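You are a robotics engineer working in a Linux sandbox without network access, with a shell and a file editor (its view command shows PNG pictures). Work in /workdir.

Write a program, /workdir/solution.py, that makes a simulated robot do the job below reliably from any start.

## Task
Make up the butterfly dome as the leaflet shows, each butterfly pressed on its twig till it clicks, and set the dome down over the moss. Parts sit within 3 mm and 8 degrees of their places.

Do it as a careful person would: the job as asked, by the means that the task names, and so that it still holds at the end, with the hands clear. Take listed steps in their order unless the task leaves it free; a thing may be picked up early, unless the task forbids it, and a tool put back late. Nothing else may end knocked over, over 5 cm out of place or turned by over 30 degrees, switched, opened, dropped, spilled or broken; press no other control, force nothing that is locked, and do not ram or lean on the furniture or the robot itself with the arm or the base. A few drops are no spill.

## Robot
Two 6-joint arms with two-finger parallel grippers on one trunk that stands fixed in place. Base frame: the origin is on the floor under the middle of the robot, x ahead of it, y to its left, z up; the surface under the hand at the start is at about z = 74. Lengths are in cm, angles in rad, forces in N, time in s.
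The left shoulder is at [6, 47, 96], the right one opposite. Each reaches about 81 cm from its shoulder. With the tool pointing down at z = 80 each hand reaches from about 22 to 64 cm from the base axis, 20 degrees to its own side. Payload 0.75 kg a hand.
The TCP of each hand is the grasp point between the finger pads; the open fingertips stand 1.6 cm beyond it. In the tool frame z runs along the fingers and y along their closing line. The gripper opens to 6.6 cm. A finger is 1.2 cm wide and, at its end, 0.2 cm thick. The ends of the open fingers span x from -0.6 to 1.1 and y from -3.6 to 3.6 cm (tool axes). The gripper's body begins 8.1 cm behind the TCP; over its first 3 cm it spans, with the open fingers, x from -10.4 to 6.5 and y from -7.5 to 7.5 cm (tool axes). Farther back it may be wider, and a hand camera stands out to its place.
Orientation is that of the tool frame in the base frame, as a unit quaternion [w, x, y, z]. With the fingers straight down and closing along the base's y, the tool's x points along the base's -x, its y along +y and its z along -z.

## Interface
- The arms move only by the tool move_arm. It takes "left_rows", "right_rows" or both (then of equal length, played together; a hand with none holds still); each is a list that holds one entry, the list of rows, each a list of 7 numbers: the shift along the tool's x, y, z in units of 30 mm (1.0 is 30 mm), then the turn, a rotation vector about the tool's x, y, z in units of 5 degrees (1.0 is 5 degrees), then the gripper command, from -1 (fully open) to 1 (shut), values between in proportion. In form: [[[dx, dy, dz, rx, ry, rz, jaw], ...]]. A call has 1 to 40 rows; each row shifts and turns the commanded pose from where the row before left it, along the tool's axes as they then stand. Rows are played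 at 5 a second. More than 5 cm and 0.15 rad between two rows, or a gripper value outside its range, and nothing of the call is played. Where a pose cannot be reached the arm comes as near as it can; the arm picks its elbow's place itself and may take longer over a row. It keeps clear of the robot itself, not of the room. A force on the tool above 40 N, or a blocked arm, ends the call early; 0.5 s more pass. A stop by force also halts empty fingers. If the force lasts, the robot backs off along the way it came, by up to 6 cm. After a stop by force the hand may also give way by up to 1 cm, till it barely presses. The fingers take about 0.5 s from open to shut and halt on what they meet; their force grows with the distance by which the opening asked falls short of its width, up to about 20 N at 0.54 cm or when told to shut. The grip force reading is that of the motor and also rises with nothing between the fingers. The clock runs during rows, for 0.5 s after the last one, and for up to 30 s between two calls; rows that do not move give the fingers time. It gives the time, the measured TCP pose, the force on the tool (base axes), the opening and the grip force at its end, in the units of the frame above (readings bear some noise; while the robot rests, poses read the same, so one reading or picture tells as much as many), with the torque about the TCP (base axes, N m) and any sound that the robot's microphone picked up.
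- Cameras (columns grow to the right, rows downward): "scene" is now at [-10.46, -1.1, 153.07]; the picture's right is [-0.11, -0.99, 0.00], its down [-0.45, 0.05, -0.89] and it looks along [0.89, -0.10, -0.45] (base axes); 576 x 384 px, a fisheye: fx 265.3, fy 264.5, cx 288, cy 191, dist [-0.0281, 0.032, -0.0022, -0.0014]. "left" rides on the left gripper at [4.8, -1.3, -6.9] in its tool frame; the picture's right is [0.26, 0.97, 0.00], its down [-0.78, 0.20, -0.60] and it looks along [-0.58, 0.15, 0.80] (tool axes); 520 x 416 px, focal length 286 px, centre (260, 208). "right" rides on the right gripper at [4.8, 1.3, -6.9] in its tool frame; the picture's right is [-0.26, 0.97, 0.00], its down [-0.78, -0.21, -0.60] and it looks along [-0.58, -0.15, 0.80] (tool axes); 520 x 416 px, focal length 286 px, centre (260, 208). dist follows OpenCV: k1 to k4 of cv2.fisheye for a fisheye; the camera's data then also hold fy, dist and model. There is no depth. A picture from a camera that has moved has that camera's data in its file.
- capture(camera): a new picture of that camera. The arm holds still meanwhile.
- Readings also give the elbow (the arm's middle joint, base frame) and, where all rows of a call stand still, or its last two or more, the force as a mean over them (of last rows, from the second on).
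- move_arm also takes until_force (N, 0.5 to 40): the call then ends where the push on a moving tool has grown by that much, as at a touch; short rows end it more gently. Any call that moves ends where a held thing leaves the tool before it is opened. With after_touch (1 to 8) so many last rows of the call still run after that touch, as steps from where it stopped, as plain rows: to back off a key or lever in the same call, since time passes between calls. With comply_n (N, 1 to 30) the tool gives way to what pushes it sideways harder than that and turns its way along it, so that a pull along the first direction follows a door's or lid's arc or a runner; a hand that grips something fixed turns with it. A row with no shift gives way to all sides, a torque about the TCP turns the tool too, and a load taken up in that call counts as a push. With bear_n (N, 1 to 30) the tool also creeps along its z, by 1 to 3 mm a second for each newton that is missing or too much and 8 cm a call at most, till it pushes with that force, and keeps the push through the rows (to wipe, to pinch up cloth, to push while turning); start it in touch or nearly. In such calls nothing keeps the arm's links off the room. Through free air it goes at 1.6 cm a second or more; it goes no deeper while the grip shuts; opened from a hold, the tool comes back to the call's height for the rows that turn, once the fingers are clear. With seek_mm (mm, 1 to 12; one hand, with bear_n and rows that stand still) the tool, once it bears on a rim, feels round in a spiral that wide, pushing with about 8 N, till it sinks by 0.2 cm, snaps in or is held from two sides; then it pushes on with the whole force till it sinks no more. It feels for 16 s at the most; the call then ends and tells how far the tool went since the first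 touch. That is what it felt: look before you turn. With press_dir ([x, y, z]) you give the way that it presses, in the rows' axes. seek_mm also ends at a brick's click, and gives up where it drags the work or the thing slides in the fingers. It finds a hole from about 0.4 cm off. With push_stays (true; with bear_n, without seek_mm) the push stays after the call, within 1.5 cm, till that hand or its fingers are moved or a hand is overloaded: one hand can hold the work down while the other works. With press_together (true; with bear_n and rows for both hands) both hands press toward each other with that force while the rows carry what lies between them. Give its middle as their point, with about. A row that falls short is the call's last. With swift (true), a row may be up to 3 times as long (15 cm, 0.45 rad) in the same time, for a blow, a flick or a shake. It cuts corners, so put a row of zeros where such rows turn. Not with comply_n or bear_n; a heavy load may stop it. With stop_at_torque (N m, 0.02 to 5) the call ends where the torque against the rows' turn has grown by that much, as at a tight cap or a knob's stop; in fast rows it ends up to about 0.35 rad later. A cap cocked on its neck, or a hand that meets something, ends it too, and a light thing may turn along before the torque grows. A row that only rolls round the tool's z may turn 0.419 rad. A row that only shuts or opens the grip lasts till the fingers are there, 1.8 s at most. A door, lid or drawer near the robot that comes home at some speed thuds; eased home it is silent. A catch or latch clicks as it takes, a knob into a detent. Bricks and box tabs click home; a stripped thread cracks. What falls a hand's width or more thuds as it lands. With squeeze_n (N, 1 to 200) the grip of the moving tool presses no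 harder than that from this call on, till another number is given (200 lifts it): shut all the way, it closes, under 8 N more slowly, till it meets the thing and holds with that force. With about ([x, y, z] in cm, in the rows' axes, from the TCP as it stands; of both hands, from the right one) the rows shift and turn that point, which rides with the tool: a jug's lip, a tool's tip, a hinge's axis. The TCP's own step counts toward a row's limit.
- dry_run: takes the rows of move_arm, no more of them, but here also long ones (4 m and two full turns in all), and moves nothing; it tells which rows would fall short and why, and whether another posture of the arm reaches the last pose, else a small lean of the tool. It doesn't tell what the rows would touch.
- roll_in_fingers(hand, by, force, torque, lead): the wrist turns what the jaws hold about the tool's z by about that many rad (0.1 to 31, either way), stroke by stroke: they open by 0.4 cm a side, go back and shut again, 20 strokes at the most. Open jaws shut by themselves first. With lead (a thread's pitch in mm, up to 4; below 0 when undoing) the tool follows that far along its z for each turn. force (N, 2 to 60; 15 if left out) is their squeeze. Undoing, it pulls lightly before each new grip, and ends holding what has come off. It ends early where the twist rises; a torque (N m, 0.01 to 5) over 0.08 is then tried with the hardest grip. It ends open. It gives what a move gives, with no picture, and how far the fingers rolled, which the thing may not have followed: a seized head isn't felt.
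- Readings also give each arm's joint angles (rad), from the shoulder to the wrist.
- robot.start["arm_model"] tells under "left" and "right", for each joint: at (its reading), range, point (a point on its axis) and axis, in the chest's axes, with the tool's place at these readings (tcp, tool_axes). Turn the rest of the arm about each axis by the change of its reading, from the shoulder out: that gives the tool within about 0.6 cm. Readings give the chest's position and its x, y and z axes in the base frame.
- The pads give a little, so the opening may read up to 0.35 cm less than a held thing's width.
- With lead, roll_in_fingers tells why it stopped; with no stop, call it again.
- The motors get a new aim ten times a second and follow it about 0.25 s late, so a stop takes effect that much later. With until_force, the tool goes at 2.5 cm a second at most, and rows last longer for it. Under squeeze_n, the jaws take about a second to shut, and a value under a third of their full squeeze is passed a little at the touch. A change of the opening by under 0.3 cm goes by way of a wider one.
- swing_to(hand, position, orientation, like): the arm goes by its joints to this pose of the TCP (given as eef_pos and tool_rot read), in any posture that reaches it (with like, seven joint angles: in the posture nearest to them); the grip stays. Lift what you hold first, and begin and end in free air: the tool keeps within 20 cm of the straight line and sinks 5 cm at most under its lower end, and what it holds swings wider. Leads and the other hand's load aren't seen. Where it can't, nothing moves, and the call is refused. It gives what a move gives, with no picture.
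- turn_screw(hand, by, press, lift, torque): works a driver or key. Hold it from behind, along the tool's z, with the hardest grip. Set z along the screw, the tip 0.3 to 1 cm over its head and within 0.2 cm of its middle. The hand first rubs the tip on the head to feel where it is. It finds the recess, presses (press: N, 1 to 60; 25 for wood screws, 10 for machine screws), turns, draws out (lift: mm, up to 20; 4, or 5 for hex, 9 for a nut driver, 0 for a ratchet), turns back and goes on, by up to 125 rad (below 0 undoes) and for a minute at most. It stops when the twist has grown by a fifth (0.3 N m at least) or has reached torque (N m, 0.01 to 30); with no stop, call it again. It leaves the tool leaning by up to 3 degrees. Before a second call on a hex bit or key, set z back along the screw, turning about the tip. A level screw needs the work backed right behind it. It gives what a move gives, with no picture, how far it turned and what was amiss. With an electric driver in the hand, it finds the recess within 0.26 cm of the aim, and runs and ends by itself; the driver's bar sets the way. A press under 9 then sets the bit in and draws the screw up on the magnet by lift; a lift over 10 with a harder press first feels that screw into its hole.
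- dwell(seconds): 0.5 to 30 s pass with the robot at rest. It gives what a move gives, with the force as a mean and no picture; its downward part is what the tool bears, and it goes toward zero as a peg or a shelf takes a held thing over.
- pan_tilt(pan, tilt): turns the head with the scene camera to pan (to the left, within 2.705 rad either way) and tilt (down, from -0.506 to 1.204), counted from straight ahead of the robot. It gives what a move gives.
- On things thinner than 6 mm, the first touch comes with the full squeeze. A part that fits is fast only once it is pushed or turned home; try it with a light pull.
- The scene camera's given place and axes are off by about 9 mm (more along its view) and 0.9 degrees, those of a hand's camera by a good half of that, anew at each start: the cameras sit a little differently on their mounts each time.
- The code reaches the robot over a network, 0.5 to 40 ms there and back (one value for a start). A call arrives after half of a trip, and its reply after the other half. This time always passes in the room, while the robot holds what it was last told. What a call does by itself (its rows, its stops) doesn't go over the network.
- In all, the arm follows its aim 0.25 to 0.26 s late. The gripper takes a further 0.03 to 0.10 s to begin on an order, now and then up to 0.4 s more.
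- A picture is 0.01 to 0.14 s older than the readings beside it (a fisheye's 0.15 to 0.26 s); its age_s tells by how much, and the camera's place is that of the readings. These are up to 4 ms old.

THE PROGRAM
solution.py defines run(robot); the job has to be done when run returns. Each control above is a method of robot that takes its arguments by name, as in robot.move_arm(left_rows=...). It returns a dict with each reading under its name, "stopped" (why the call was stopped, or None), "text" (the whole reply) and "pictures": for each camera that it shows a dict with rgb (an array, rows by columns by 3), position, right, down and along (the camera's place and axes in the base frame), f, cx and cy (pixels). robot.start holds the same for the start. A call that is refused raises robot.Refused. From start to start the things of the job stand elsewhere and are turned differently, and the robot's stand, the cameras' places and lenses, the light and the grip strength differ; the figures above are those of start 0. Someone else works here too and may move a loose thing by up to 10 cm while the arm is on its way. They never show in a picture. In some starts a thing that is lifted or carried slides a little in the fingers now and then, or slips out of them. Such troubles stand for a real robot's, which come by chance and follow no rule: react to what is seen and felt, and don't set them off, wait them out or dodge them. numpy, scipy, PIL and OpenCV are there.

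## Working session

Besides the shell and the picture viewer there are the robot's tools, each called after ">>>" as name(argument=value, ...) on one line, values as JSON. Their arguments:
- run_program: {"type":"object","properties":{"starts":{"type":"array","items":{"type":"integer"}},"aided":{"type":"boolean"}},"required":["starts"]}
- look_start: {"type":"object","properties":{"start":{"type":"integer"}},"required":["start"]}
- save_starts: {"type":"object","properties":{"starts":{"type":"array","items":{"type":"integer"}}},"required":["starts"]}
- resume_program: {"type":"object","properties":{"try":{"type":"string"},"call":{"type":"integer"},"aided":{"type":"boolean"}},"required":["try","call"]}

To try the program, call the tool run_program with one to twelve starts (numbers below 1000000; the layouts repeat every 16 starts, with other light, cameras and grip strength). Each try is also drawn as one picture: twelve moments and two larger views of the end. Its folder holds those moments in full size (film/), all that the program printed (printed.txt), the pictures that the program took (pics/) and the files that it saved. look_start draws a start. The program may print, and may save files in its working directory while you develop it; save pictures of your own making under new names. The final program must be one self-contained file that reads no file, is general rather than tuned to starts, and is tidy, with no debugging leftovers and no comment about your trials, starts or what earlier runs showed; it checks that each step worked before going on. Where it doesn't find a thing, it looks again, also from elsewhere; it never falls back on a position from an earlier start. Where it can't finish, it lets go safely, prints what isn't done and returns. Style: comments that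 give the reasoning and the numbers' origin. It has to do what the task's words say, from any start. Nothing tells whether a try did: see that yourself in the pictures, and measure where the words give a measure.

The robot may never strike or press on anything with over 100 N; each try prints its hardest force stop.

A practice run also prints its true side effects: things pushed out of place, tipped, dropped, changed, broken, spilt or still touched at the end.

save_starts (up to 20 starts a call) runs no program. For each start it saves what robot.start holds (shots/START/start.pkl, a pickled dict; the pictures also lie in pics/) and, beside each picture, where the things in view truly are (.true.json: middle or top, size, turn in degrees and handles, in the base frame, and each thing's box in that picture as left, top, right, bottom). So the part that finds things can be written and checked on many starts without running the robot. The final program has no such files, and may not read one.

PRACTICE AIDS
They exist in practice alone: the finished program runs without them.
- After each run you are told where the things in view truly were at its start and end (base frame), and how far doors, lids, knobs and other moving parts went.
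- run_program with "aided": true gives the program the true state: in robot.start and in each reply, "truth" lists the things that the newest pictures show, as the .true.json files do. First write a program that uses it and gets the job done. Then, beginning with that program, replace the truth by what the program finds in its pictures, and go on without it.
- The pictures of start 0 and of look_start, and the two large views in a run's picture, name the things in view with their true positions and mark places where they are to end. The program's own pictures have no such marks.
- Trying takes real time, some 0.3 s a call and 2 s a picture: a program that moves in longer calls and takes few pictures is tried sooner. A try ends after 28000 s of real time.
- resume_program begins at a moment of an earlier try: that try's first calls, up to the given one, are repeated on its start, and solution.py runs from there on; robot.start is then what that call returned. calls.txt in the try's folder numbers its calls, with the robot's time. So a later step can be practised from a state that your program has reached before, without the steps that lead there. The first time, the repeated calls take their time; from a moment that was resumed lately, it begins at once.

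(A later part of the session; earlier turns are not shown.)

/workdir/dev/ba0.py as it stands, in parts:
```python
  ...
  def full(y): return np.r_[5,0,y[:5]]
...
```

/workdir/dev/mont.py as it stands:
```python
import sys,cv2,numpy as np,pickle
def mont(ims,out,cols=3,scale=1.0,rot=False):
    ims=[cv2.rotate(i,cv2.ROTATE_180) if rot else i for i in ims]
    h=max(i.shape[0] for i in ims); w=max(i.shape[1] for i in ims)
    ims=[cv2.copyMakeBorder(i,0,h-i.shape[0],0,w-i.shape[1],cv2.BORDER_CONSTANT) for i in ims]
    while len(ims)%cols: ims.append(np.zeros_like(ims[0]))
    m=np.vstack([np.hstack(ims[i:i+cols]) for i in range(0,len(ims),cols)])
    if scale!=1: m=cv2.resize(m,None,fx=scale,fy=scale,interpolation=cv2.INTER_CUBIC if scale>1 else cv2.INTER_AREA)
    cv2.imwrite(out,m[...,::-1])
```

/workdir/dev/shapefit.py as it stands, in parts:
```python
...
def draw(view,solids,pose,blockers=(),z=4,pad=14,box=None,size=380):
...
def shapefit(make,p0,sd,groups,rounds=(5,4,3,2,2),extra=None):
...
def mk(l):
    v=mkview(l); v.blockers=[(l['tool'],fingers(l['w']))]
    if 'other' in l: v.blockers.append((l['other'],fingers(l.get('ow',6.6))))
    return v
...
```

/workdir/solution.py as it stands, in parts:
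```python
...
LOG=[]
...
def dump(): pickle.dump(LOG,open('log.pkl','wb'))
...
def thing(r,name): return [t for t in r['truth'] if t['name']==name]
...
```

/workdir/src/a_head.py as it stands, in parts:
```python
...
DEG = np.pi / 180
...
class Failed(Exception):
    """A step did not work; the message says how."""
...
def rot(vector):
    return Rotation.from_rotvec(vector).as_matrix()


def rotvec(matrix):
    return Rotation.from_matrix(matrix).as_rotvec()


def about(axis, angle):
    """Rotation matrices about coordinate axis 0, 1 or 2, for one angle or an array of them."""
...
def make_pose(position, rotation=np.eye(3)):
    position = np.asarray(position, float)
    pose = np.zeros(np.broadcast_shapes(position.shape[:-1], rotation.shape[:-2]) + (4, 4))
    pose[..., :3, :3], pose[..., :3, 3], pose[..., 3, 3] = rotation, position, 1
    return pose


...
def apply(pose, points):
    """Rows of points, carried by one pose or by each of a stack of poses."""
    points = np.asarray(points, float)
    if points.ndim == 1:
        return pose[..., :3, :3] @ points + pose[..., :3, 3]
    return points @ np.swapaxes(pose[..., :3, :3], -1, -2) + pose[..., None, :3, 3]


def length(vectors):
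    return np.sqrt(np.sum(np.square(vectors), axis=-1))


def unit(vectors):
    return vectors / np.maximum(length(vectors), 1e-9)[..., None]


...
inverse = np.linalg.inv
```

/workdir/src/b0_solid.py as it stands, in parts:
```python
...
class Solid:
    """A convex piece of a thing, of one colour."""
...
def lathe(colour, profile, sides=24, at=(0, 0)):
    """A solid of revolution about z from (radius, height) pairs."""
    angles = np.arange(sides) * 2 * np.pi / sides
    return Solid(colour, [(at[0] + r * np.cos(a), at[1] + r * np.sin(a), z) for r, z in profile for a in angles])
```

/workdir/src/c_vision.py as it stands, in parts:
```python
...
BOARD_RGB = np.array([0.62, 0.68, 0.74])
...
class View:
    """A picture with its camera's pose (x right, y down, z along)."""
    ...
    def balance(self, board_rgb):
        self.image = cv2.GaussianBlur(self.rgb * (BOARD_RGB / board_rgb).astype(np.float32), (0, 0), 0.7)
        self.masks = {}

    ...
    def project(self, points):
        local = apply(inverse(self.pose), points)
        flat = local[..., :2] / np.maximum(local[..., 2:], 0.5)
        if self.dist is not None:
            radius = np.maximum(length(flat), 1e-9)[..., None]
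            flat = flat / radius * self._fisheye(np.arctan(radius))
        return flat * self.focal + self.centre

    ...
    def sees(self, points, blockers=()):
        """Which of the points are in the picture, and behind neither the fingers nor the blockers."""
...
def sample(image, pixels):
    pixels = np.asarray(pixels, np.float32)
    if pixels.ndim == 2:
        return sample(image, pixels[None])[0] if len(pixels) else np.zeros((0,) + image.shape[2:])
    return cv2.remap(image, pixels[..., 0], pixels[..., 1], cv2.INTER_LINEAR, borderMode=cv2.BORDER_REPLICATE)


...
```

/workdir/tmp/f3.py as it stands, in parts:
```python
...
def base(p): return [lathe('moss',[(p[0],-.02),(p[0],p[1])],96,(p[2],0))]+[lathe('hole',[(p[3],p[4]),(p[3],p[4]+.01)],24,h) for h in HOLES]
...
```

```bash
cd /workdir; python3 - <<'E'
import pickle,sys
sys.path.insert(0,'dev')
from mont import *
L8=pickle.load(open('runs/008_start8/log.pkl','rb')); L9=pickle.load(open('runs/009_start8/log.pkl','rb'))
print([(i,l['cam'][0],l['tag']) for i,l in enumerate(L8)])
print([(i,l['cam'][0],l['tag']) for i,l in enumerate(L9)])
print(L9[12]['read']['text'])
p=L9[12]['pictures']['right']; print({k:v for k,v in p.items() if k!='rgb'})
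mont([L9[i]['rgb'] for i in (27,28,29,13,15,16)],'tmp/b.png',3,rot=True)
E
```

```text
[(0, 'l', 'cal'), (1, 'l', 'cal'), (2, 'l', 'cal'), (3, 'l', 'cal'), (4, 'l', 'cal'), (5, 'r', 'cal'), (6, 'r', 'cal'), (7, 'r', 'cal'), (8, 'r', 'cal'), (9, 'r', 'cal'), (10, 'l', 'open'), (11, 'l', 'open'), (12, 'l', 'open'), (13, 'l', 'open'), (14, 'l', 'open'), (15, 'r', 'grip'), (16, 'r', 'grip'), (17, 'r', 'grip'), (18, 'r', 'grip'), (19, 'l', 'long above'), (20, 'l', 'long at'), (21, 'l', 'long shut'), (22, 'l', 'long held'), (23, 'r', 'long held'), (24, 'l', 'long held'), (25, 'r', 'long held'), (26, 'l', 'long over'), (27, 'l', 'long over'), (28, 'l', 'long in'), (29, 'l', 'long left'), (30, 'l', 'short above'), (31, 'l', 'short at'), (32, 'l', 'short shut'), (33, 'l', 'short held'), (34, 'r', 'short held'), (35, 'l', 'short held'), (36, 'r', 'short held'), (37, 'l', 'short over'), (38, 'l', 'short over'), (39, 'l', 'short in'), (40, 'l', 'short left'), (41, 'l', 'toad above'), (42, 'l', 'toad at'), (43, 'l', 'toad shut'), (44, 'l', 'toad held'), (45, 'r', 'toad held'), (46, 'l', 'toad held'), (47, 'r', 'toad held'), (48, 'l', 'toad over'), (49, 'l', 'toad over'), (50, 'l', 'toad in'), (51, 'l', 'toad left'), (52, 'l', 'crystal above'), (53, 'l', 'crystal at'), (54, 'l', 'crystal shut'), (55, 'l', 'crystal held'), (56, 'r', 'crystal held'), (57, 'l', 'crystal held'), (58, 'r', 'crystal held'), (59, 'l', 'crystal over'), (60, 'l', 'crystal over'), (61, 'l', 'crystal in'), (62, 'l', 'crystal left')]
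[(0, 'l', 'cal'), (1, 'l', 'cal'), (2, 'l', 'cal'), (3, 'l', 'cal'), (4, 'l', 'cal'), (5, 'r', 'cal'), (6, 'r', 'cal'), (7, 'r', 'cal'), (8, 'r', 'cal'), (9, 'r', 'cal'), (10, 'r', 'above'), (11, 'r', 'at'), (12, 'r', 'shut'), (13, 'r', 'lifted'), (14, 'l', 'held'), (15, 'r', 'held'), (16, 'l', 'held'), (17, 'r', 'held'), (18, 'l', 'held'), (19, 'r', 'held'), (20, 'r', 'dropped'), (21, 'r', 'pink'), (22, 'r', 'pink'), (23, 'r', 'pink'), (24, 'r', 'pink'), (25, 'r', 'pink'), (26, 'r', 'pink'), (27, 'r', 'dome'), (28, 'r', 'dome'), (29, 'r', 'dome'), (30, 'r', 'dome at'), (31, 'r', 'dome shut'), (32, 'r', 'dome up'), (33, 'l', 'dome over'), (34, 'r', 'dome over'), (35, 'l', 'dome low'), (36, 'r', 'dome low'), (37, 'l', 'dome down'), (38, 'r', 'dome down'), (39, 'l', 'end'), (40, 'r', 'end')]
time: 43.1
left_eef_pos: [29.91, 19.88, 99.76]
left_tool_rot: [-0.004, 0.261, 0.965, 0.0]
left_force: [1.4, -2.0, -1.6]
left_mean force: [1.62, -1.87, -1.49]
left_wrist_torque: [-0.04, -0.05, -0.07]
left_grip_width: 6.62
left_grasp_force: 0.1
left_joint angles: [0.846, 0.031, 0.0, 1.744, 0.005, 1.374, 0.318]
left_elbow: [10.37, 41.79, 125.61]
right_eef_pos: [34.32, -15.72, 78.44]
right_tool_rot: [0.184, -0.005, 0.983, 0.023]
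right_force: [0.3, 1.1, 4.5]
right_mean force: [0.46, 1.7, 2.92]
right_wrist_torque: [-0.19, 0.02, -0.1]
right_grip_width: 3.67
right_grasp_force: 9.9
right_joint angles: [0.963, 0.445, 0.0, 2.026, -0.607, 0.49, 1.466]
right_elbow: [16.46, -32.26, 120.66]
right joints allow a turn about the tool's z of: [1.571, -4.538]
chest position: [-0.01, -0.01, 96.01]
chest axes: [[1.0, 0.0, 0.0], [0.0, 1.0, 0.0], [0.0, 0.0, 1.0]]
head pan, tilt: [-0.279, 0.986]
{'position': array([ 27.31, -14.77,  83.29]), 'right': array([0.22  , 0.9661, 0.1355]), 'down': array([ 0.5111, -0.2324,  0.8275]), 'along': array([ 0.8309, -0.1128, -0.5449]), 'f': 285.9, 'cx': 260.0, 'cy': 208.0, 'age_s': 0.078}
```

View /workdir/tmp/b.png

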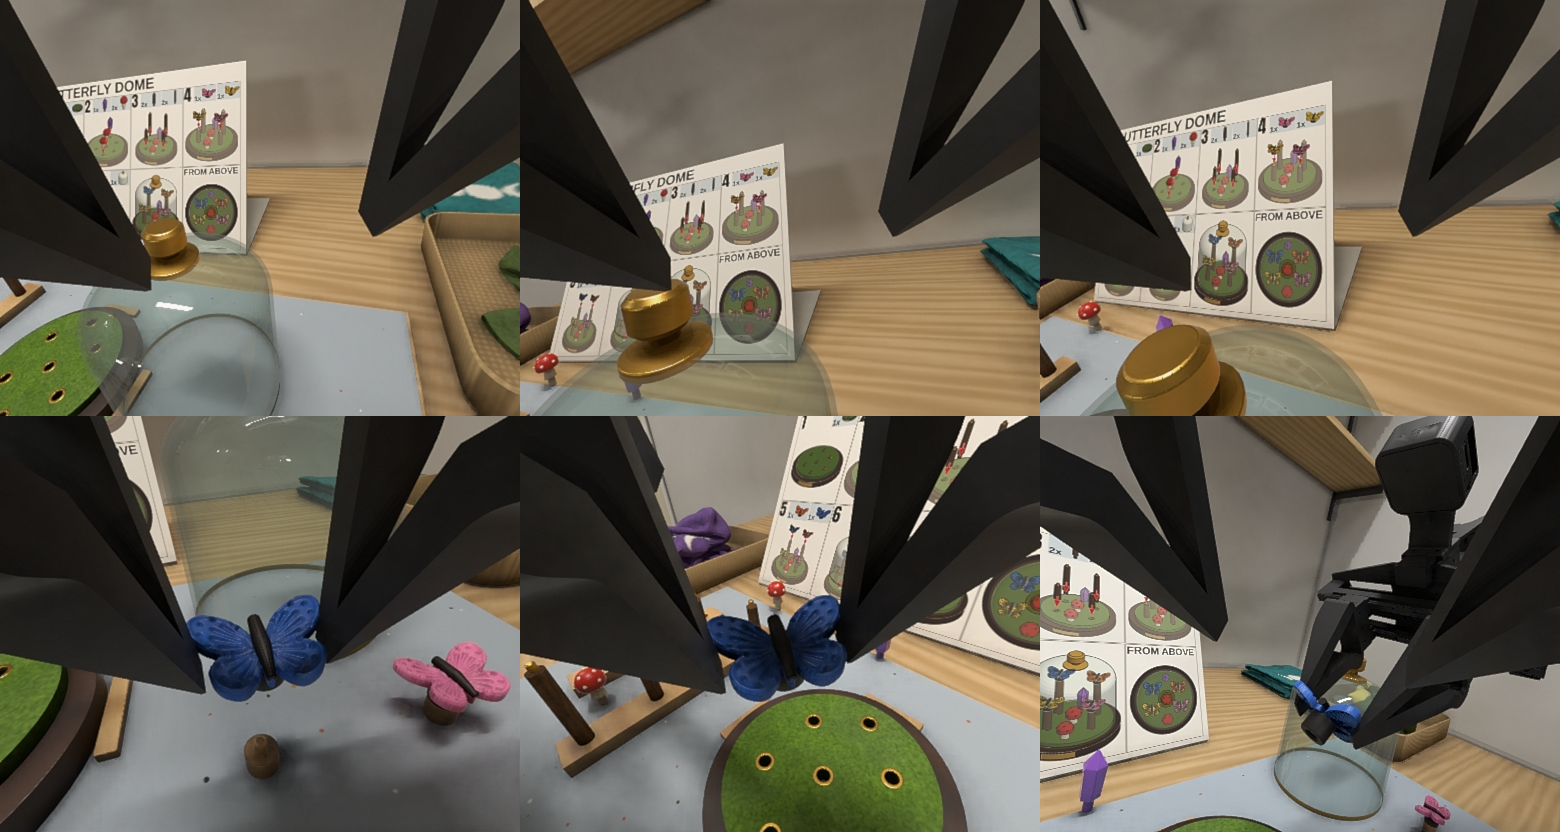

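>>> save_starts(starts=[100,217,1234,54321,777777,31,4242,90001])

```text
shots/100: start.pkl, pics/000_scene.true.json, pics/000_right.true.json, pics/000_left.true.json
shots/217: start.pkl, pics/000_scene.true.json, pics/000_right.true.json, pics/000_left.true.json
shots/1234: start.pkl, pics/000_scene.true.json, pics/000_right.true.json, pics/000_left.true.json
shots/54321: start.pkl, pics/000_scene.true.json, pics/000_right.true.json, pics/000_left.true.json
shots/777777: start.pkl, pics/000_scene.true.json, pics/000_right.true.json, pics/000_left.true.json
shots/31: start.pkl, pics/000_scene.true.json, pics/000_right.true.json, pics/000_left.true.json
shots/4242: start.pkl, pics/000_scene.true.json, pics/000_right.true.json, pics/000_left.true.json
shots/90001: start.pkl, pics/000_scene.true.json, pics/000_right.true.json, pics/000_left.true.json
```

```bash
cd /workdir; cat > tmp/t.py <<'E'
exec(open('dev/shapefit.py').read())
import glob
for s in [0,1,2,3,100,217,1234,54321,777777,31,4242,90001]:
    d=pickle.load(open(f'shots/{s}/start.pkl','rb')); o=f'{s} '
    for side in('left','right'):
        p=d['pictures'][side]; q=d[side+'_tool_rot']; T=make_pose(d[side+'_eef_pos'],Rotation.from_quat(np.roll(q,-1)).as_matrix())
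        M=inverse(T)@make_pose(p['position'],np.array([p['right'],p['down'],p['along']]).T)
        o+=f"{M[:3,3].round(1)} {M[:3,2].round(2)} {p['f']} {p['rgb'].shape[:2]} {np.round(d[side+'_eef_pos'])} "
    print(o,d['pictures']['scene']['position'],d['pictures']['scene']['f'],d['head pan, tilt'])
print(d.keys()); print({k:v for k,v in d['pictures']['scene'].items() if k!='rgb'})
def dome(p): return [lathe('rim',[(p[0],0),(p[0],p[1])],96),lathe('brass',[(p[2],p[3]),(p[2],p[3]+p[8])]),lathe('brass',[(p[4],p[3]),(p[4],p[5])]),lathe('brass',[(p[6]-p[7],p[5]),(p[6],p[5]+p[7]),(p[6],16.5-p[7]),(p[6]-p[7],16.5)])]
COLOURS['rim']=(42,22,(.2,2),(.05,.52)); COLOURS['brass']=(39,13,(.66,2),(.05,9))
p=[7.1,.4,2.0,13.7,.7,14.9,1.4,.2,.25]; G=[]
for Lg,i in [(L8,i) for i in (0,2,3,4,19,20,30,31)]+[(L9,i) for i in (14,16,24,25,27,28,29)]:
    l=Lg[i]; V=[mk(l)]; t=[t for t in l['truth'] if t['name']=='clear dome'][0]
    f=Fit(V,dome(p),make_pose(np.array(t['centre'])-[0,0,8.25]),[.02]*3+[.5]*3,reaches=(26,20,16,12,8,5,3)); print(round(f.share,2),end=' ')
    if f.share>.2: G.append(dict(views=V,pose=f.pose,spread=np.array([.02]*3+[.5]*3)))
p=shapefit(dome,p,np.array([.005,.02,.3,.5,.3,.5,.3,.03,.1]),G); out=[draw(g['views'][0],dome(p),g['pose']) for g in G[0:1]+G[-3:-2]+G[-5:-4]]
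out+=[draw(g['views'][0],dome(p),g['pose'],box=g['views'][0].project(apply(g['pose'],np.concatenate([s.corners for s in dome(p)[1:]])))) for g in (G[0],G[1],G[-3],G[-2],G[-1])]
mont(out,'tmp/a.png',4)
E
python3 tmp/t.py
```

```text
0 [ 4.8 -1.3 -6.9] [-0.58  0.15  0.8 ] 285.9 (416, 520) [ 36.  30. 105.] [ 4.8  1.3 -7. ] [-0.58 -0.15  0.8 ] 285.9 (416, 520) [ 35.  -7. 103.]  [-10.46  -1.1  153.07] 265.3 [-0.106, 0.469]
1 [ 4.8 -1.3 -6.9] [-0.58  0.15  0.8 ] 285.9 (416, 520) [ 37.  20. 100.] [ 4.8  1.3 -7. ] [-0.58 -0.15  0.8 ] 285.9 (416, 520) [ 34.  -9. 104.]  [-11.11  -3.62 152.87] 265.3 [-0.361, 0.49]
2 [ 4.8 -1.3 -6.9] [-0.57  0.15  0.8 ] 285.9 (416, 520) [ 36.  21. 102.] [ 4.8  1.3 -7. ] [-0.57 -0.15  0.8 ] 285.9 (416, 520) [ 33. -11. 102.]  [-15.13  -2.37 146.82] 265.3 [-0.401, 1.201]
3 [ 4.8 -1.3 -6.9] [-0.58  0.15  0.8 ] 285.9 (416, 520) [35.  6. 97.] [ 4.8  1.3 -7. ] [-0.58 -0.15  0.8 ] 285.9 (416, 520) [ 37. -19. 101.]  [-13.58  -2.73 148.17] 265.3 [-0.367, 1.004]
100 [ 4.7 -1.2 -6.9] [-0.58  0.15  0.8 ] 285.9 (416, 520) [ 39.  20. 101.] [ 4.7  1.3 -7. ] [-0.58 -0.15  0.8 ] 285.9 (416, 520) [ 34.  -7. 103.]  [-11.31  -1.93 151.04] 265.3 [-0.202, 0.674]
217 [ 4.9 -1.3 -6.9] [-0.58  0.15  0.8 ] 285.9 (416, 520) [ 35.  30. 103.] [ 4.8  1.3 -7. ] [-0.57 -0.15  0.8 ] 285.9 (416, 520) [ 28.  -5. 104.]  [-13.1   -2.96 148.77] 265.3 [-0.372, 0.929]
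1234 [ 4.8 -1.3 -6.9] [-0.58  0.15  0.8 ] 285.9 (416, 520) [ 36.  21. 105.] [ 4.8  1.2 -7. ] [-0.58 -0.15  0.8 ] 285.9 (416, 520) [ 28.  -8. 105.]  [-11.85   2.21 150.13] 265.3 [0.244, 0.771]
54321 [ 4.7 -1.3 -6.9] [-0.58  0.15  0.8 ] 285.9 (416, 520) [ 30.  74. 102.] [ 4.7  1.3 -7. ] [-0.58 -0.15  0.8 ] 285.9 (416, 520) [ 34.  -8. 100.]  [-10.46  -1.5  153.32] 265.3 [-0.145, 0.445]
777777 [ 4.7 -1.3 -6.9] [-0.58  0.15  0.8 ] 285.9 (416, 520) [ 30.  74. 102.] [ 4.7  1.2 -7. ] [-0.58 -0.15  0.8 ] 285.9 (416, 520) [ 34. -11. 102.]  [-12.34  -1.19 149.12] 265.3 [-0.141, 0.887]
31 [ 4.7 -1.2 -6.9] [-0.58  0.15  0.8 ] 285.9 (416, 520) [ 31.  74. 105.] [ 4.8  1.3 -7. ] [-0.58 -0.15  0.8 ] 285.9 (416, 520) [ 26. -12. 107.]  [-11.12  -1.56 151.29] 265.3 [-0.162, 0.648]
4242 [ 4.8 -1.2 -6.9] [-0.58  0.15  0.8 ] 285.9 (416, 520) [ 32.  15. 101.] [ 4.5  1.2 -6.7] [-0.58 -0.15  0.8 ] 285.9 (416, 520) [34. -8. 97.]  [-13.99  -2.47 147.7 ] 265.3 [-0.353, 1.066]
90001 [ 4.8 -1.2 -6.9] [-0.58  0.15  0.8 ] 285.9 (416, 520) [ 32.  16. 109.] [ 4.7  1.3 -7. ] [-0.58 -0.15  0.8 ] 285.9 (416, 520) [ 28.  -8. 107.]  [-10.56  -1.89 153.15] 265.3 [-0.183, 0.463]
dict_keys(['stopped', 'text', 'time', 'left_eef_pos', 'left_tool_rot', 'left_force', 'left_wrist_torque', 'left_grip_width', 'left_grasp_force', 'left_joint angles', 'left_elbow', 'right_eef_pos', 'right_tool_rot', 'right_force', 'right_wrist_torque', 'right_grip_width', 'right_grasp_force', 'right_joint angles', 'right_elbow', 'chest position', 'chest axes', 'head pan, tilt', 'pictures', 'arm_model'])
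{'position': array([-10.56,  -1.89, 153.15]), 'right': array([-0.183, -0.983,  0.   ]), 'down': array([-0.439,  0.082, -0.895]), 'along': array([ 0.88 , -0.164, -0.446]), 'f': 265.3, 'cx': 288.0, 'cy': 191.0, 'fy': 264.5, 'dist': array([-0.028,  0.032, -0.002, -0.001]), 'model': 'fisheye', 'age_s': 0.194}
0.02 0.27 0.23 0.28 0.04 0.22 0.0 0.16 0.34 0.34 0.49 0.41 0.13 0.41 0.06 params [7.101, 0.413, 1.953, 13.823, 0.582, 15.007, 1.375, 0.201, 0.129] rms 0.28020205534601006
```

View /workdir/tmp/a.png

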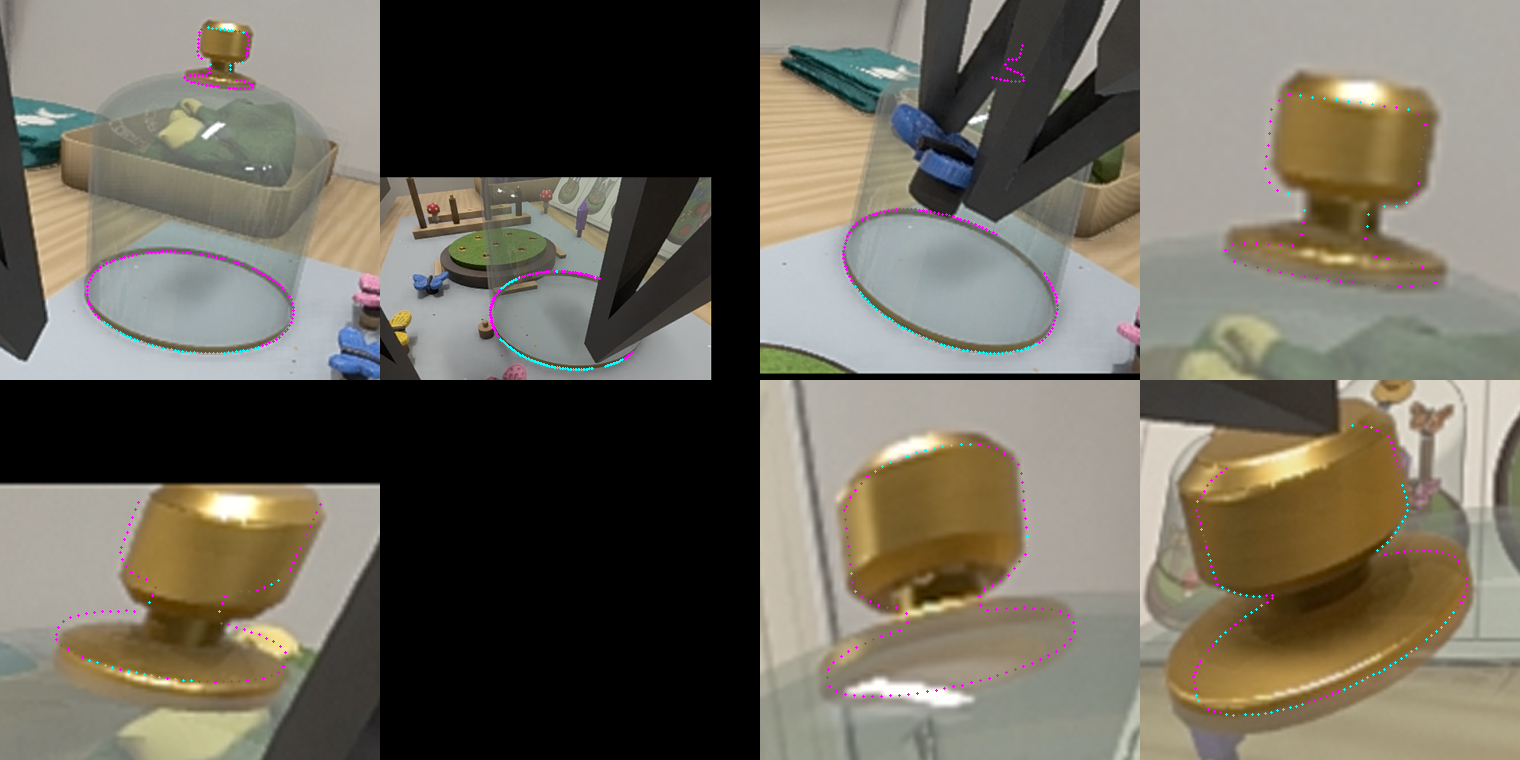

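```bash
cd /workdir; cat > tmp/t.py <<'E'
exec(open('dev/shapefit.py').read())
def dome(p): return [lathe('rim',[(p[0],0),(p[0],p[1])],96),lathe('brass',[(p[2],p[3]),(p[2],p[3]+p[8]),(p[4],p[3]+p[8]+p[10])]),lathe('brass',[(p[4],p[3]+.1),(p[4],p[5])]),lathe('brass',[(p[6]-p[7],p[5]),(p[6],p[5]+p[9]),(p[6],16.5-p[9]),(p[6]-p[7],16.5)])]
COLOURS['rim']=(42,22,(.2,2),(.05,.52)); COLOURS['brass']=(39,13,(.45,2),(.05,9))
p=[7.1,.4,2.0,13.9,.7,14.7,1.4,.3,.2,.25,.15]; G=[]
for Lg,i in [(L8,i) for i in (0,2,3,4,19,20,30,31)]+[(L9,i) for i in (14,16,24,25,27,28,29)]:
    l=Lg[i]; V=[mk(l)]; t=[t for t in l['truth'] if t['name']=='clear dome'][0]
    f=Fit(V,dome(p),make_pose(np.array(t['centre'])-[0,0,8.25]),[.04]*3+[.7]*3,reaches=(26,20,16,12,8,5,3)); print(round(f.share,2),end=' ')
    if f.share>.2: G.append(dict(views=V,pose=f.pose,spread=np.array([.02]*3+[.5]*3)))
p=shapefit(dome,p,np.array([.005,.02,.3,.5,.3,.5,.3,.1,.1,.1,.1]),G,rounds=(8,6,5,4,3,2)); out=[draw(g['views'][0],dome(p),g['pose']) for g in G[0:1]]
out+=[draw(g['views'][0],dome(p),g['pose'],box=g['views'][0].project(apply(g['pose'],np.concatenate([s.corners for s in dome(p)[1:]])))) for g in (G[0],G[1],G[2],G[-4],G[-3],G[-2],G[-1])]
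mont(out,'tmp/a.png',4,scale=.75)
E
python3 tmp/t.py
```

```text
0.21 0.46 0.43 0.48 0.23 0.38 0.07 0.16 0.35 0.45 0.5 0.52 0.28 0.78 0.92 params [7.1, 0.405, 1.973, 13.774, 0.67, 14.75, 1.384, 0.287, 0.163, 0.295, 0.232] rms 0.3140044113657421
```

View /workdir/tmp/a.png

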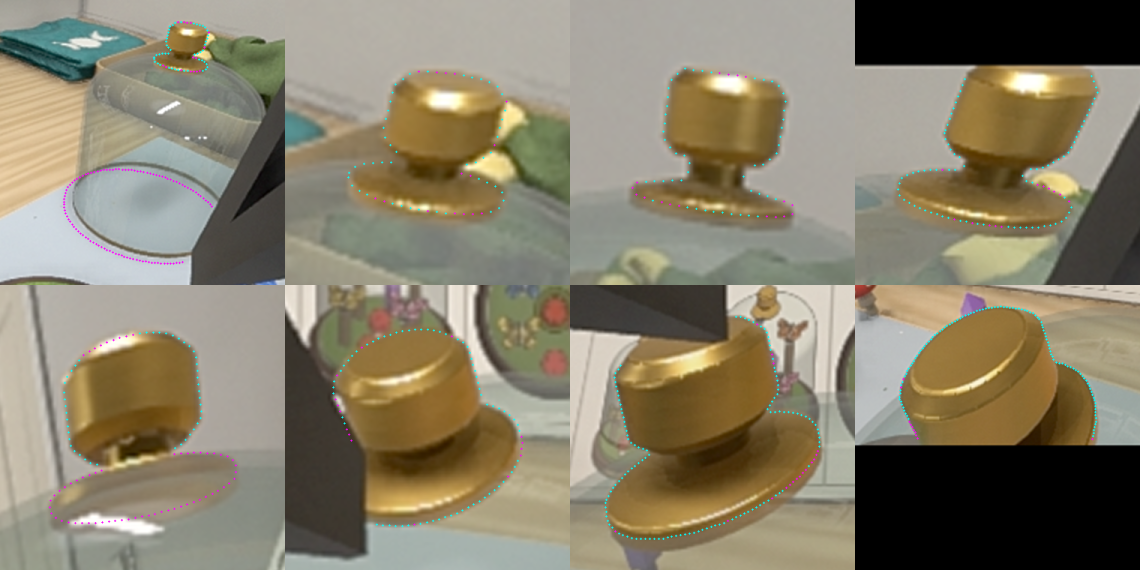

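```bash
cd /workdir; cat > src/b1_kit.py <<'E'


def block(radius, bottom, top, half=(0, 0), at=(0, 0)):
    """What the hands keep out of: an upright cylinder or, with `half` its half sides, a rounded box."""
    return np.array([*at, (bottom + top) / 2, *half, (top - bottom) / 2, radius])


def block_gap(shape, points):
    """How far points, given in the block's frame, lie outside it (negative: inside)."""
    beyond = np.abs(points - shape[:3]) - shape[3:6]
    side = length(np.maximum(beyond[..., :2], 0)) - shape[6]
    return np.where((side > 0) & (beyond[..., 2] > 0), np.hypot(side, beyond[..., 2]), np.maximum(side, beyond[..., 2]))


# ---------------------------------------------------------------- the kit
# Its sizes were measured by fitting outlines to close pictures. A part's origin is the middle
# of its foot and its z points up. The base's origin is the middle of the moss's top, x to the rear.

TABLE_Z = 74.0  # given with the task
BOARD, TABLE, PLINTH = -2.4, -3.5, -0.8  # their tops, from the top of the moss
BOARD_AT, BOARD_HALF = np.array([-1.0, 0.0]), np.array([16.0, 33.0])
HOLES = {"rear": (5.0, 0), "middle": (-0.2, 0), "front": (-4.7, 0), "rear left": (2.5, 3.1),
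         "rear right": (2.5, -3.1), "front left": (-2.1, 3.4), "front right": (-2.1, -3.4)}
PEG, PIN = 1.2, 0.8  # how deep a peg goes into its hole, and a twig's pin into its butterfly


class Kind:
    """A sort of thing: its looks, its bulk, where it is gripped and how it can rest.

    `grips` holds (height, width, headings); the headings are those of the tool that put the pads
    on good faces, or None for a round part. `rests` holds the leans (about y) at which it can rest.
    """

    def __init__(self, name, colour, solids, blocks, grips=(), rests=(0,), symmetry=0):
        self.name, self.colour, self.solids, self.blocks = name, colour, solids, blocks
        self.grips, self.rests = grips, np.radians(rests)
        self.symmetry = symmetry  # the turn after which it looks the same, 0 if it is round
        self.corners = np.concatenate([solid.corners for solid in solids])
        self.patch = np.concatenate([solid.corners for solid in solids if solid.colour == colour])
        self.mark = (self.patch.min(0) + self.patch.max(0)) / 2  # the middle of its main colour


def twig(name, height):
    top = height - PIN
    solids = [lathe("bark", [(0.4, 0), (0.4, PEG)]), lathe("bark", [(0.655, PEG), (0.655, top)]),
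              lathe("brass", [(0.32, top), (0.32, height - 0.18), (0.18, height)])]
    grips = [(z, 1.3, None) for z in np.arange(top - 0.9, 3.0, -1.0)]
    return Kind(name, "bark", solids, [block(0.66, 0, height)], grips, (0, 90))


def butterfly(colour):
    """The head points along x. The wings are egg-shaped plates, 0.36 thick, that rise by 0.24 rad."""
    turn = np.arange(24) * np.pi / 12
    solids = [lathe("black", [(0.72, 0), (0.72, 0.98)]),
              Solid("black", [(x, r * np.cos(a), 1.42 + r * np.sin(a))
                              for x, r in ((-1.05, 0.1), (0.3, 0.23), (1.0, 0.13)) for a in turn[::3]])]
    for middle, long, wide, heading, egg in (((0.587, 1.157), 1.027, 0.667, 0.87, 0),
                                             ((-0.694, 0.832), 0.754, 0.623, 2.424, 0.27)):
        edge = np.stack([long * np.cos(turn), wide * np.sin(turn) * (1 + egg * np.cos(turn))], axis=1)
        edge = edge @ about(2, heading)[:2, :2].T + middle
        solids += [Solid(colour, [(x, side * (y - 0.043 * face), 1.065 + 0.244 * y + 0.175 * face)
                                  for x, y in edge for face in (-1, 1)]) for side in (-1, 1)]
    # From a fore wing to the opposite hind wing the grip passes over the socket, so a push doesn't tip it.
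    grips = [(1.3, 3.7, np.radians([33, -33, 147, -147]))]
    blocks = [block(0.72, 0, 1), block(0.6, 0.9, 1.8, (0.85, 1.45), (0.05, 0))]
    return Kind(colour + " butterfly", colour, solids, blocks, grips, (0, 55, -55, 180), 2 * np.pi)


BASE = Kind("base", "moss",
            [lathe("moss", [(6.555, PLINTH), (6.555, -0.02)], 96)]
            + [lathe("hole", [(0.615, -0.015), (0.615, -0.005)], at=hole) for hole in HOLES.values()],
            [block(7.85, BOARD, PLINTH), block(6.6, PLINTH, 0)])
CRYSTAL = Kind("crystal", "purple",
               [lathe("purple", [(0.4, 0), (0.4, PEG)]), lathe("purple", [(0.79, PEG), (0.925, 4.06), (0, 5.4)], 6)],
               [block(0.93, 0, 5.4)], [(z, 1.6, np.arange(6) * np.pi / 3) for z in (3.3, 2.7)], (0, 87), np.pi / 3)
TOADSTOOL = Kind("toadstool", "red",
                 [lathe("cream", [(0.4, 0), (0.4, PEG)]), lathe("cream", [(0.645, PEG), (0.54, 2.5)]),
                  lathe("red", [(1.12, 2.5), (1.2, 2.7), (1.14, 3.3), (0.9, 3.7), (0.51, 4.0), (0, 4.2)])],
                 [block(0.65, 0, 2.5), block(1.22, 2.5, 3.6), block(0.9, 3.6, 4.2)], [(2.9, 2.4, None)], (0, 77, 94))
LONG_TWIG, SHORT_TWIG = twig("long twig", 9.4), twig("short twig", 6.0)
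YELLOW, PINK, BLUE, ORANGE = (butterfly(colour) for colour in ("yellow", "pink", "blue", "orange"))
# Of the dome only the brass shows well: the band round its rim, and its knob.
DOME = Kind("dome", "brass",
            [lathe("band", [(7.1, 0), (7.1, 0.4)], 96), lathe("brass", [(1.97, 13.77), (1.97, 13.94), (0.67, 14.17)]),
             lathe("brass", [(0.67, 13.9), (0.67, 14.75)]),
             lathe("brass", [(1.1, 14.75), (1.385, 15.05), (1.385, 16.2), (1.1, 16.5)])],
            [block(7.1, 0, 11.5), block(6.4, 11.5, 13), block(4.5, 13, 14), block(1.4, 14, 16.5)], [(15.6, 2.8, None)])
# Fixed to the board, in the base's frame: itself, the table, the cleats, two racks and four studs.
FITTINGS = [block(0.1, TABLE, BOARD, BOARD_HALF, BOARD_AT), block(200, -50, TABLE), block(1, BOARD, -1.6, (8.2, 8.2)),
            block(0.5, BOARD, -1.1, (11.5, 1), (-1.5, 16)), block(0.5, BOARD, -1.1, (9, 1), (-2, 25))] + [
            block(0.7, BOARD, -0.8, at=(x, y)) for x in (-12, -4.5) for y in (-15, -23.5)]


class Thing:
    def __init__(self, kind, pose):
        self.kind, self.pose = kind, pose

    @property
    def mark(self):
        return apply(self.pose, self.kind.mark)
E
cat > src/d_arm.py <<'E'


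# ---------------------------------------------------------------- the arms

# From the robot's arm model: the upper arm runs 30 up and 6 ahead, the TCP is 20 beyond the wrist.
UPPER_ARM, CRANK, FOREARM, HAND = np.hypot(30, 6), np.arctan2(6, 30), 30.0, 20.0
# Joint ranges, with room for the readings' errors. The wrist stays bent, clear of its singularity.
LOWEST = np.array([-2.0, -1.2, 0.55, -2.6, 0.25, -2.9])
HIGHEST = np.array([2.0, 1.17, 2.8, 2.6, 2.08, 2.9])
# A finger's sections, from its tip on: tool z, from x, to x, and its two faces' y beyond half the opening.
FINGER = np.array([(1.6, -0.13, 0.87, 0, 0.16), (-3.0, -1.62, 1.88, 0.39, 2.03),
                   (-4.4, -2.1, 3.1, 0.5, 2.6), (-7.5, -2.6, 3.1, 0.7, 3.2)])
PAD = np.array([0.35, 0, 0.7])  # the middle of the pads, in the tool's frame
OPEN = 6.6


def finger_solids(opening, grown=0.0):
    return [Solid("black", [(x, side * (opening / 2 + y), z + grown) for z, x0, x1, y0, y1 in FINGER[k:k + 2]
                            for x in (x0 - grown, x1 + grown) for y in (y0 - grown, y1 + grown)])
            for k in range(3) for side in (1, -1)]


def hand_balls(opening, camera):
    """Balls (x, y, z, radius) that hold the hand; those of its body have 0.5 to spare."""
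    balls = [(*(camera + [0.65, 0, -0.95]), 2.1), (-9, 0, -11.5, 3.6), (-5, 0, -12, 3.4)]
    balls += [(0, y, -10.2, 3.1) for y in (-5.4, -2.7, 0, 2.7, 5.4)] + [(0, 0, z, 4.2) for z in (-13, -17, -21)]
    for z in (1.38, 0.8, 0.1, -0.7, -1.7, -2.9, -4.4, -5.9, -7.4):
        x0, x1, y0, y1 = (np.interp(-z, -FINGER[:, 0], column) for column in FINGER.T[1:])
        radius = max((y1 - y0) / 2, 0.22)
        balls += [(x, side * (opening + y0 + y1) / 2, z, radius)
                  for x in (x0 + 0.8 * radius, x1 - 0.8 * radius) for side in (1, -1)]
    return np.array(balls)


def camera_pose(picture):
    axes = np.array([picture["right"], picture["down"], picture["along"]]).T
    return make_pose(picture["position"], Rotation.from_matrix(axes).as_matrix())


class Arm:
    """One arm. Its `joints` and `pose` are the true ones, as far as its calibration knows them."""

    def __init__(self, robot, side):
        self.robot, self.side = robot, side
        self.given_shoulder = np.array([6.0, 47 if side == "left" else -47, 96])
        self.read(robot.start)
        self.given_mount = inverse(self.reading) @ camera_pose(robot.start["pictures"][side])
        self.errors = np.zeros(15)
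        self.aim, self.jaw = self.reading, OPEN
        self.wish, self.lead = self.motors, np.zeros(6)
        self.board_rgb = 255 * BOARD_RGB
        self.load, self.grip = None, None  # the thing in the hand, and its pose in the tool's frame

    def read(self, reply):
        self.reply = reply
        turn = Rotation.from_quat(np.roll(reply[self.side + "_tool_rot"], -1)).as_matrix()
        self.reading = make_pose(reply[self.side + "_eef_pos"], turn)
        self.motors = joints_for(self.reading, self.given_shoulder)
        self.opening = reply[self.side + "_grip_width"]

    @property
    def shoulder(self):
        return self.given_shoulder + self.errors[12:15]

    @property
    def mount(self):
        return make_pose(self.given_mount[:3, 3] + self.errors[9:12], self.given_mount[:3, :3] @ rot(self.errors[6:9]))

    def offsets(self, motors):
        return self.errors[:6]

    @property
    def joints(self):
        return self.motors + self.offsets(self.motors)

    @property
    def pose(self):
        return self.pose_at(self.joints)

    def pose_at(self, joints):
        return links(joints, self.shoulder)[1]

    def solve(self, poses):
        return joints_for(poses, self.shoulder)

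    def balls(self, joints, opening):
        """The middles and radii of balls that hold the forearm, the hand and its load."""
        elbow, tool = links(joints, self.shoulder)
        hand = hand_balls(opening, self.given_mount[:3, 3])
        if self.load:
            hand = np.vstack([hand, load_balls(self.load.kind, self.grip)])
        wrist = apply(tool, [0, 0, -HAND])
        forearm = np.stack([elbow + share * (wrist - elbow) for share in np.arange(0, 1, 0.17)], axis=-2)
        return np.concatenate([forearm, apply(tool, hand[:, :3])], axis=-2), np.r_[[4.5] * 6, hand[:, 3]]

    def play(self, aims, **options):
        """Command these poses, a row each. The robot rounds rows, so they are rounded here and summed alike."""
        for first in range(0, len(aims), 40):
            rows = []
            for aim in aims[first:first + 40]:
                step = inverse(self.aim) @ aim
                shift, turn = step[:3, 3].round(2), rotvec(step[:3, :3]).round(3)
                self.aim = self.aim @ make_pose(shift, rot(turn))
                rows.append(np.r_[shift / 3, turn / (5 * DEG), 1 - 2 * self.jaw / OPEN].tolist())
            self.read(self.robot.move_arm(**{self.side + "_rows": [rows]}, **options))
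            if self.reply["stopped"]:
                raise Failed(f"the {self.side} arm was stopped: {self.reply['stopped']}")

    def follow(self, way, rest=1):
        aims = []
        for joints in way:
            self.wish = joints - self.offsets(joints)
            aims.append(links(self.wish + self.lead, self.given_shoulder)[1])
        self.play(aims + aims[-1:] * rest)


def links(joints, shoulder):
    """The elbow's place and the tool's pose, for one set of joint angles or a stack of them."""
    waist, lift, elbow, roll, pitch, spin = np.moveaxis(joints, -1, 0)
    upper, fore = about(2, waist) @ about(1, lift + CRANK), about(2, waist) @ about(1, lift + elbow)
    tool = fore @ about(2, roll) @ about(1, pitch) @ about(2, spin)
    bend = shoulder + UPPER_ARM * upper[..., 2]
    return bend, make_pose(bend + FOREARM * fore[..., 2] + HAND * tool[..., 2], tool)


def joints_for(poses, shoulder):
    """The joint angles for poses. Out of reach the elbow comes out straight, which is out of its range."""
    x, y, z = np.moveaxis(apply(poses, [0, 0, -HAND]) - shoulder, -1, 0)
    bend = np.arccos(np.clip((x * x + y * y + z * z - UPPER_ARM ** 2 - FOREARM ** 2) / (2 * UPPER_ARM * FOREARM), -1, 1))
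    slope = np.arctan2(np.hypot(x, y), z) - np.arctan2(FOREARM * np.sin(bend), UPPER_ARM + FOREARM * np.cos(bend))
    waist = np.arctan2(y, x)
    hand = np.swapaxes(about(2, waist) @ about(1, slope + bend), -1, -2) @ poses[..., :3, :3]
    return np.stack([waist, slope - CRANK, bend + CRANK, np.arctan2(hand[..., 1, 2], hand[..., 0, 2]),
                     np.arccos(np.clip(hand[..., 2, 2], -1, 1)), np.arctan2(hand[..., 2, 1], -hand[..., 2, 0])], axis=-1)


def slack(joints):
    """How far the joints are from the nearest end of a range (negative: beyond it)."""
    return np.min(np.minimum(joints - LOWEST, HIGHEST - joints), axis=-1)


def tool_turn(heading, tilt):
    """Fingers down, then tilted ahead toward the heading; they close level, with the camera beneath them."""
    return about(2, heading) @ about(1, np.pi - np.asarray(tilt))


def load_balls(kind, grip):
    """Balls that hold a carried thing, in the tool's frame."""
    balls = []
    for shape in kind.blocks:
        radius = length(shape[3:5]) + shape[6]
        size = min(radius, 1.0)
        turns = np.linspace(0, 2 * np.pi, 1 + int(4 * (radius - size)), endpoint=False)
        for z in shape[2] + np.linspace(-1, 1, 1 + int(shape[5])) * max(shape[5] - 0.7 * size, 0):
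            balls += [(*apply(grip, [(radius - size) * np.cos(a), (radius - size) * np.sin(a), z]), size) for a in turns]
    return np.array(balls)
E
cat > src/e_space.py <<'E'


# ---------------------------------------------------------------- the bench: free space and looks

class Bench:
    """What is known to be where, and how the arms get about and look at it."""

    def __init__(self, robot):
        self.robot = robot
        self.arms = [Arm(robot, "left"), Arm(robot, "right")]
        self.base = None
        self.things = []
        self.surveyed = False

    def other(self, arm):
        return self.arms[arm is self.arms[0]]

    def obstacles(self, without=()):
        """(pose, blocks) of all that the hands have to keep out of."""
        # The robot's own platform, which it won't let a hand near, and the shelves over the table.
        found = [(np.eye(4), [block(1, 0, 86, (17, 90)), block(1, 128, 200, (30, 90), (95, 0))])]
        if not self.surveyed:  # till then the dome, 17.6 over the table, may be anywhere
            found.append((np.eye(4), [block(300, 0, TABLE_Z + 17.6)]))
        if self.base:
            # Beyond the board: the leaflet, 27 high, behind it, and baskets, 10 high, at its sides.
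            beyond = [block(1, TABLE, 9, (10, 60), (29, 0)), block(1, TABLE, 24, (10, 60), (33, 0)),
                      block(1, TABLE, 7, (16, 12), (18, 51)), block(1, TABLE, 7, (16, 12), (18, -51))]
            found.append((self.base.pose, BASE.blocks + FITTINGS + beyond))
        carried = [arm.load for arm in self.arms]
        return found + [(thing.pose, thing.kind.blocks) for thing in self.things if thing not in [*without, *carried]]

    def clearance(self, arm, joints, opening, without=(), mind_other=True):
        """For each set of joint angles, how far the arm is from all else, up to 4."""
        middles, radii = arm.balls(joints, opening)
        gaps = np.full(len(joints), 4.0)
        low, high = middles.min(0), middles.max(0)
        for pose, shapes in self.obstacles(without):
            back = inverse(pose)
            for shape in shapes:  # only the balls that come near it at all are worked out
                near = block_gap(shape, apply(back, (low + high) / 2)) < length(high - low) / 2 + radii + 4
                if near.any():
                    gaps = np.minimum(gaps, np.min(block_gap(shape, apply(back, middles[:, near])) - radii[near], axis=1))
        if mind_other:  # the robot keeps its arms some centimetres apart by itself, and would stop short
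            other = self.other(arm)
            for middle, radius in zip(*other.balls(other.joints, other.opening)):
                gaps = np.minimum(gaps, np.min(length(middles - middle) - radii, axis=1) - radius - 3)
        return gaps

    def route(self, arm, goal):
        """A way by the joints to the goal, lifted at the shoulder as far as needed, and its want of room."""
        best = None
        for rise in (0, 0.06, 0.12, 0.2, 0.3, 0.45):
            heights = arm.pose_at(np.array([arm.joints, goal]))[:, 2, 3]
            lifts = np.maximum(rise - (heights - heights.min()) / 120, 0)[:, None] * np.eye(6)[1]
            stops, way = [arm.joints, arm.joints - lifts[0], goal - lifts[1], goal], [arm.joints]
            for start, end in zip(stops, stops[1:]):
                # At most 0.045 rad a row at the long links (3.5 cm), and 0.12 rad for all joints together.
                change = np.abs(end - start)
                rows = int(np.ceil(max(length(change[:3] * [1, 1, 0.6]) / 0.045, change.sum() / 0.12)))
                way += list(np.linspace(start, end, rows + 1)[1:])
            way = np.array(way)
            gaps, places = self.clearance(arm, way, max(arm.opening, arm.jaw)), arm.pose_at(way)[:, :3, 3]
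            # A moving hand strays by up to 2.5; near the way's ends it can't have more room than they have.
            needed = np.minimum.reduce([np.full(len(way), 2.5)] + [
                gaps[end] - 0.2 + 0.25 * length(places - places[end]) for end in (0, -1)])
            want = np.max(needed - gaps)
            if best is None or want < best[1]:
                best = way, want
            if want <= 0:
                break
        return best

    def travel(self, arm, goal):
        way, want = self.route(arm, goal)
        if want > 1.2:
            raise Failed(f"the {arm.side} arm has no free way")
        arm.follow(way)

    def park(self, arm):
        """Folded up ahead of its own shoulder, an arm is clear of the board and of the other arm."""
        self.travel(arm, np.array([0, -0.2, 1.6, 0, 1.5, 0]))

    def snap(self, arm):
        picture = self.robot.capture(camera=arm.side)["pictures"][arm.side]
        view = View(picture, arm.pose @ arm.mount, [(each.pose, finger_solids(each.opening, 0.08)) for each in self.arms])
        spots = apply(self.base.pose, [(x, y, BOARD) for x in range(-14, 13, 2) for y in range(-30, 31, 2)
                                       if np.hypot(x, y) > 11])
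        colours = sample(view.rgb, view.project(spots[view.sees(spots)]))
        colours = colours[colours[:, 2] > 0.85 * colours[:, 0]]  # wood isn't board
        if len(colours) > 15:
            arm.board_rgb = np.median(colours[colours[:, 1] >= np.median(colours[:, 1])], axis=0)
        view.balance(arm.board_rgb)
        return view
E
cat > dev/e8.py <<'E'

import pickle
np.set_printoptions(precision=2, suppress=True, linewidth=200)
def run(robot):
    b=Bench(robot); LOG=[]; MOV=[]; rng=np.random.default_rng(1)
    B=np.array([t for t in robot.start['truth'] if t['name']=='mossy base'][0]['centre']); B[2]=77.5
    b.base=Thing(BASE,make_pose(B))
    def note(a,tag): MOV.append(dict(side=a.side,tag=tag,cmd=joints_for(a.aim,a.given_shoulder),q=a.motors,raw=a.reply[a.side+'_joint angles'],aim=a.aim,read=a.reading,t=a.reply['time']))
    for a in b.arms:
        b.park(a); note(a,'park'); print((MOV[-1]['cmd']-a.motors)*1000)
        r=robot.swing_to(hand=a.side,position=a.aim[:3,3].tolist(),orientation=np.roll(Rotation.from_matrix(a.aim[:3,:3]).as_quat(),1).tolist()); a.read(r); note(a,'swing'); print((MOV[-1]['cmd']-a.motors)*1000, r['time'])
    print(r['text'][:200])
    robot.pan_tilt(pan=0,tilt=0.9); LOG.append(dict(cam='scene',**robot.capture(camera='scene')))
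    D=[t for t in LOG[-1]['truth'] if t['name']=='clear dome'][0]; b.things.append(Thing(DOME,make_pose(np.array(D['centre'])-[0,0,8.25])))
    b.things+=[Thing(LONG_TWIG,make_pose(B+[x,16,-2.3])) for x in (-10.5,1.5)]; b.surveyed=True
    for a in b.arms:
        n=0
        while n<22:
            d=B-a.shoulder; R=tool_turn(np.arctan2(d[1],d[0])+rng.uniform(-1.3,1.3),rng.uniform(-25,65)*DEG)
            T=make_pose(B-R@apply(a.mount,unit(np.array([rng.uniform(-.45,.45),-.3,1]))*rng.uniform(18,38)),R); q=a.solve(T)
            if slack(q)<.03 or T[2,3]<86 or b.clearance(a,q[None],6.6)[0]<3.5: continue
            try: way,want=b.route(a,q)
            except Failed as e: print(e); continue
            if want>0: continue
            a.follow(way,rest=2); note(a,'go'); MOV[-1]['way']=way
            v=b.snap(a); n+=1
            LOG.append(dict(cam=a.side,rgb=v.rgb.astype(np.uint8),motors=a.motors,mount=a.given_mount,board=a.board_rgb,w=a.opening,pose=v.pose,B=B))
            if length(a.aim[:3,3]-a.reading[:3,3])>3: print('off',a.reply['text'])
        b.park(a)
    pickle.dump((LOG,MOV),open('log.pkl','wb'))
E
cat src/a_head.py src/b0_solid.py src/b1_kit.py src/c_vision.py src/d_arm.py src/e_space.py dev/e8.py > solution.py; python3 -c "import solution"
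```

```text
(no output)
```

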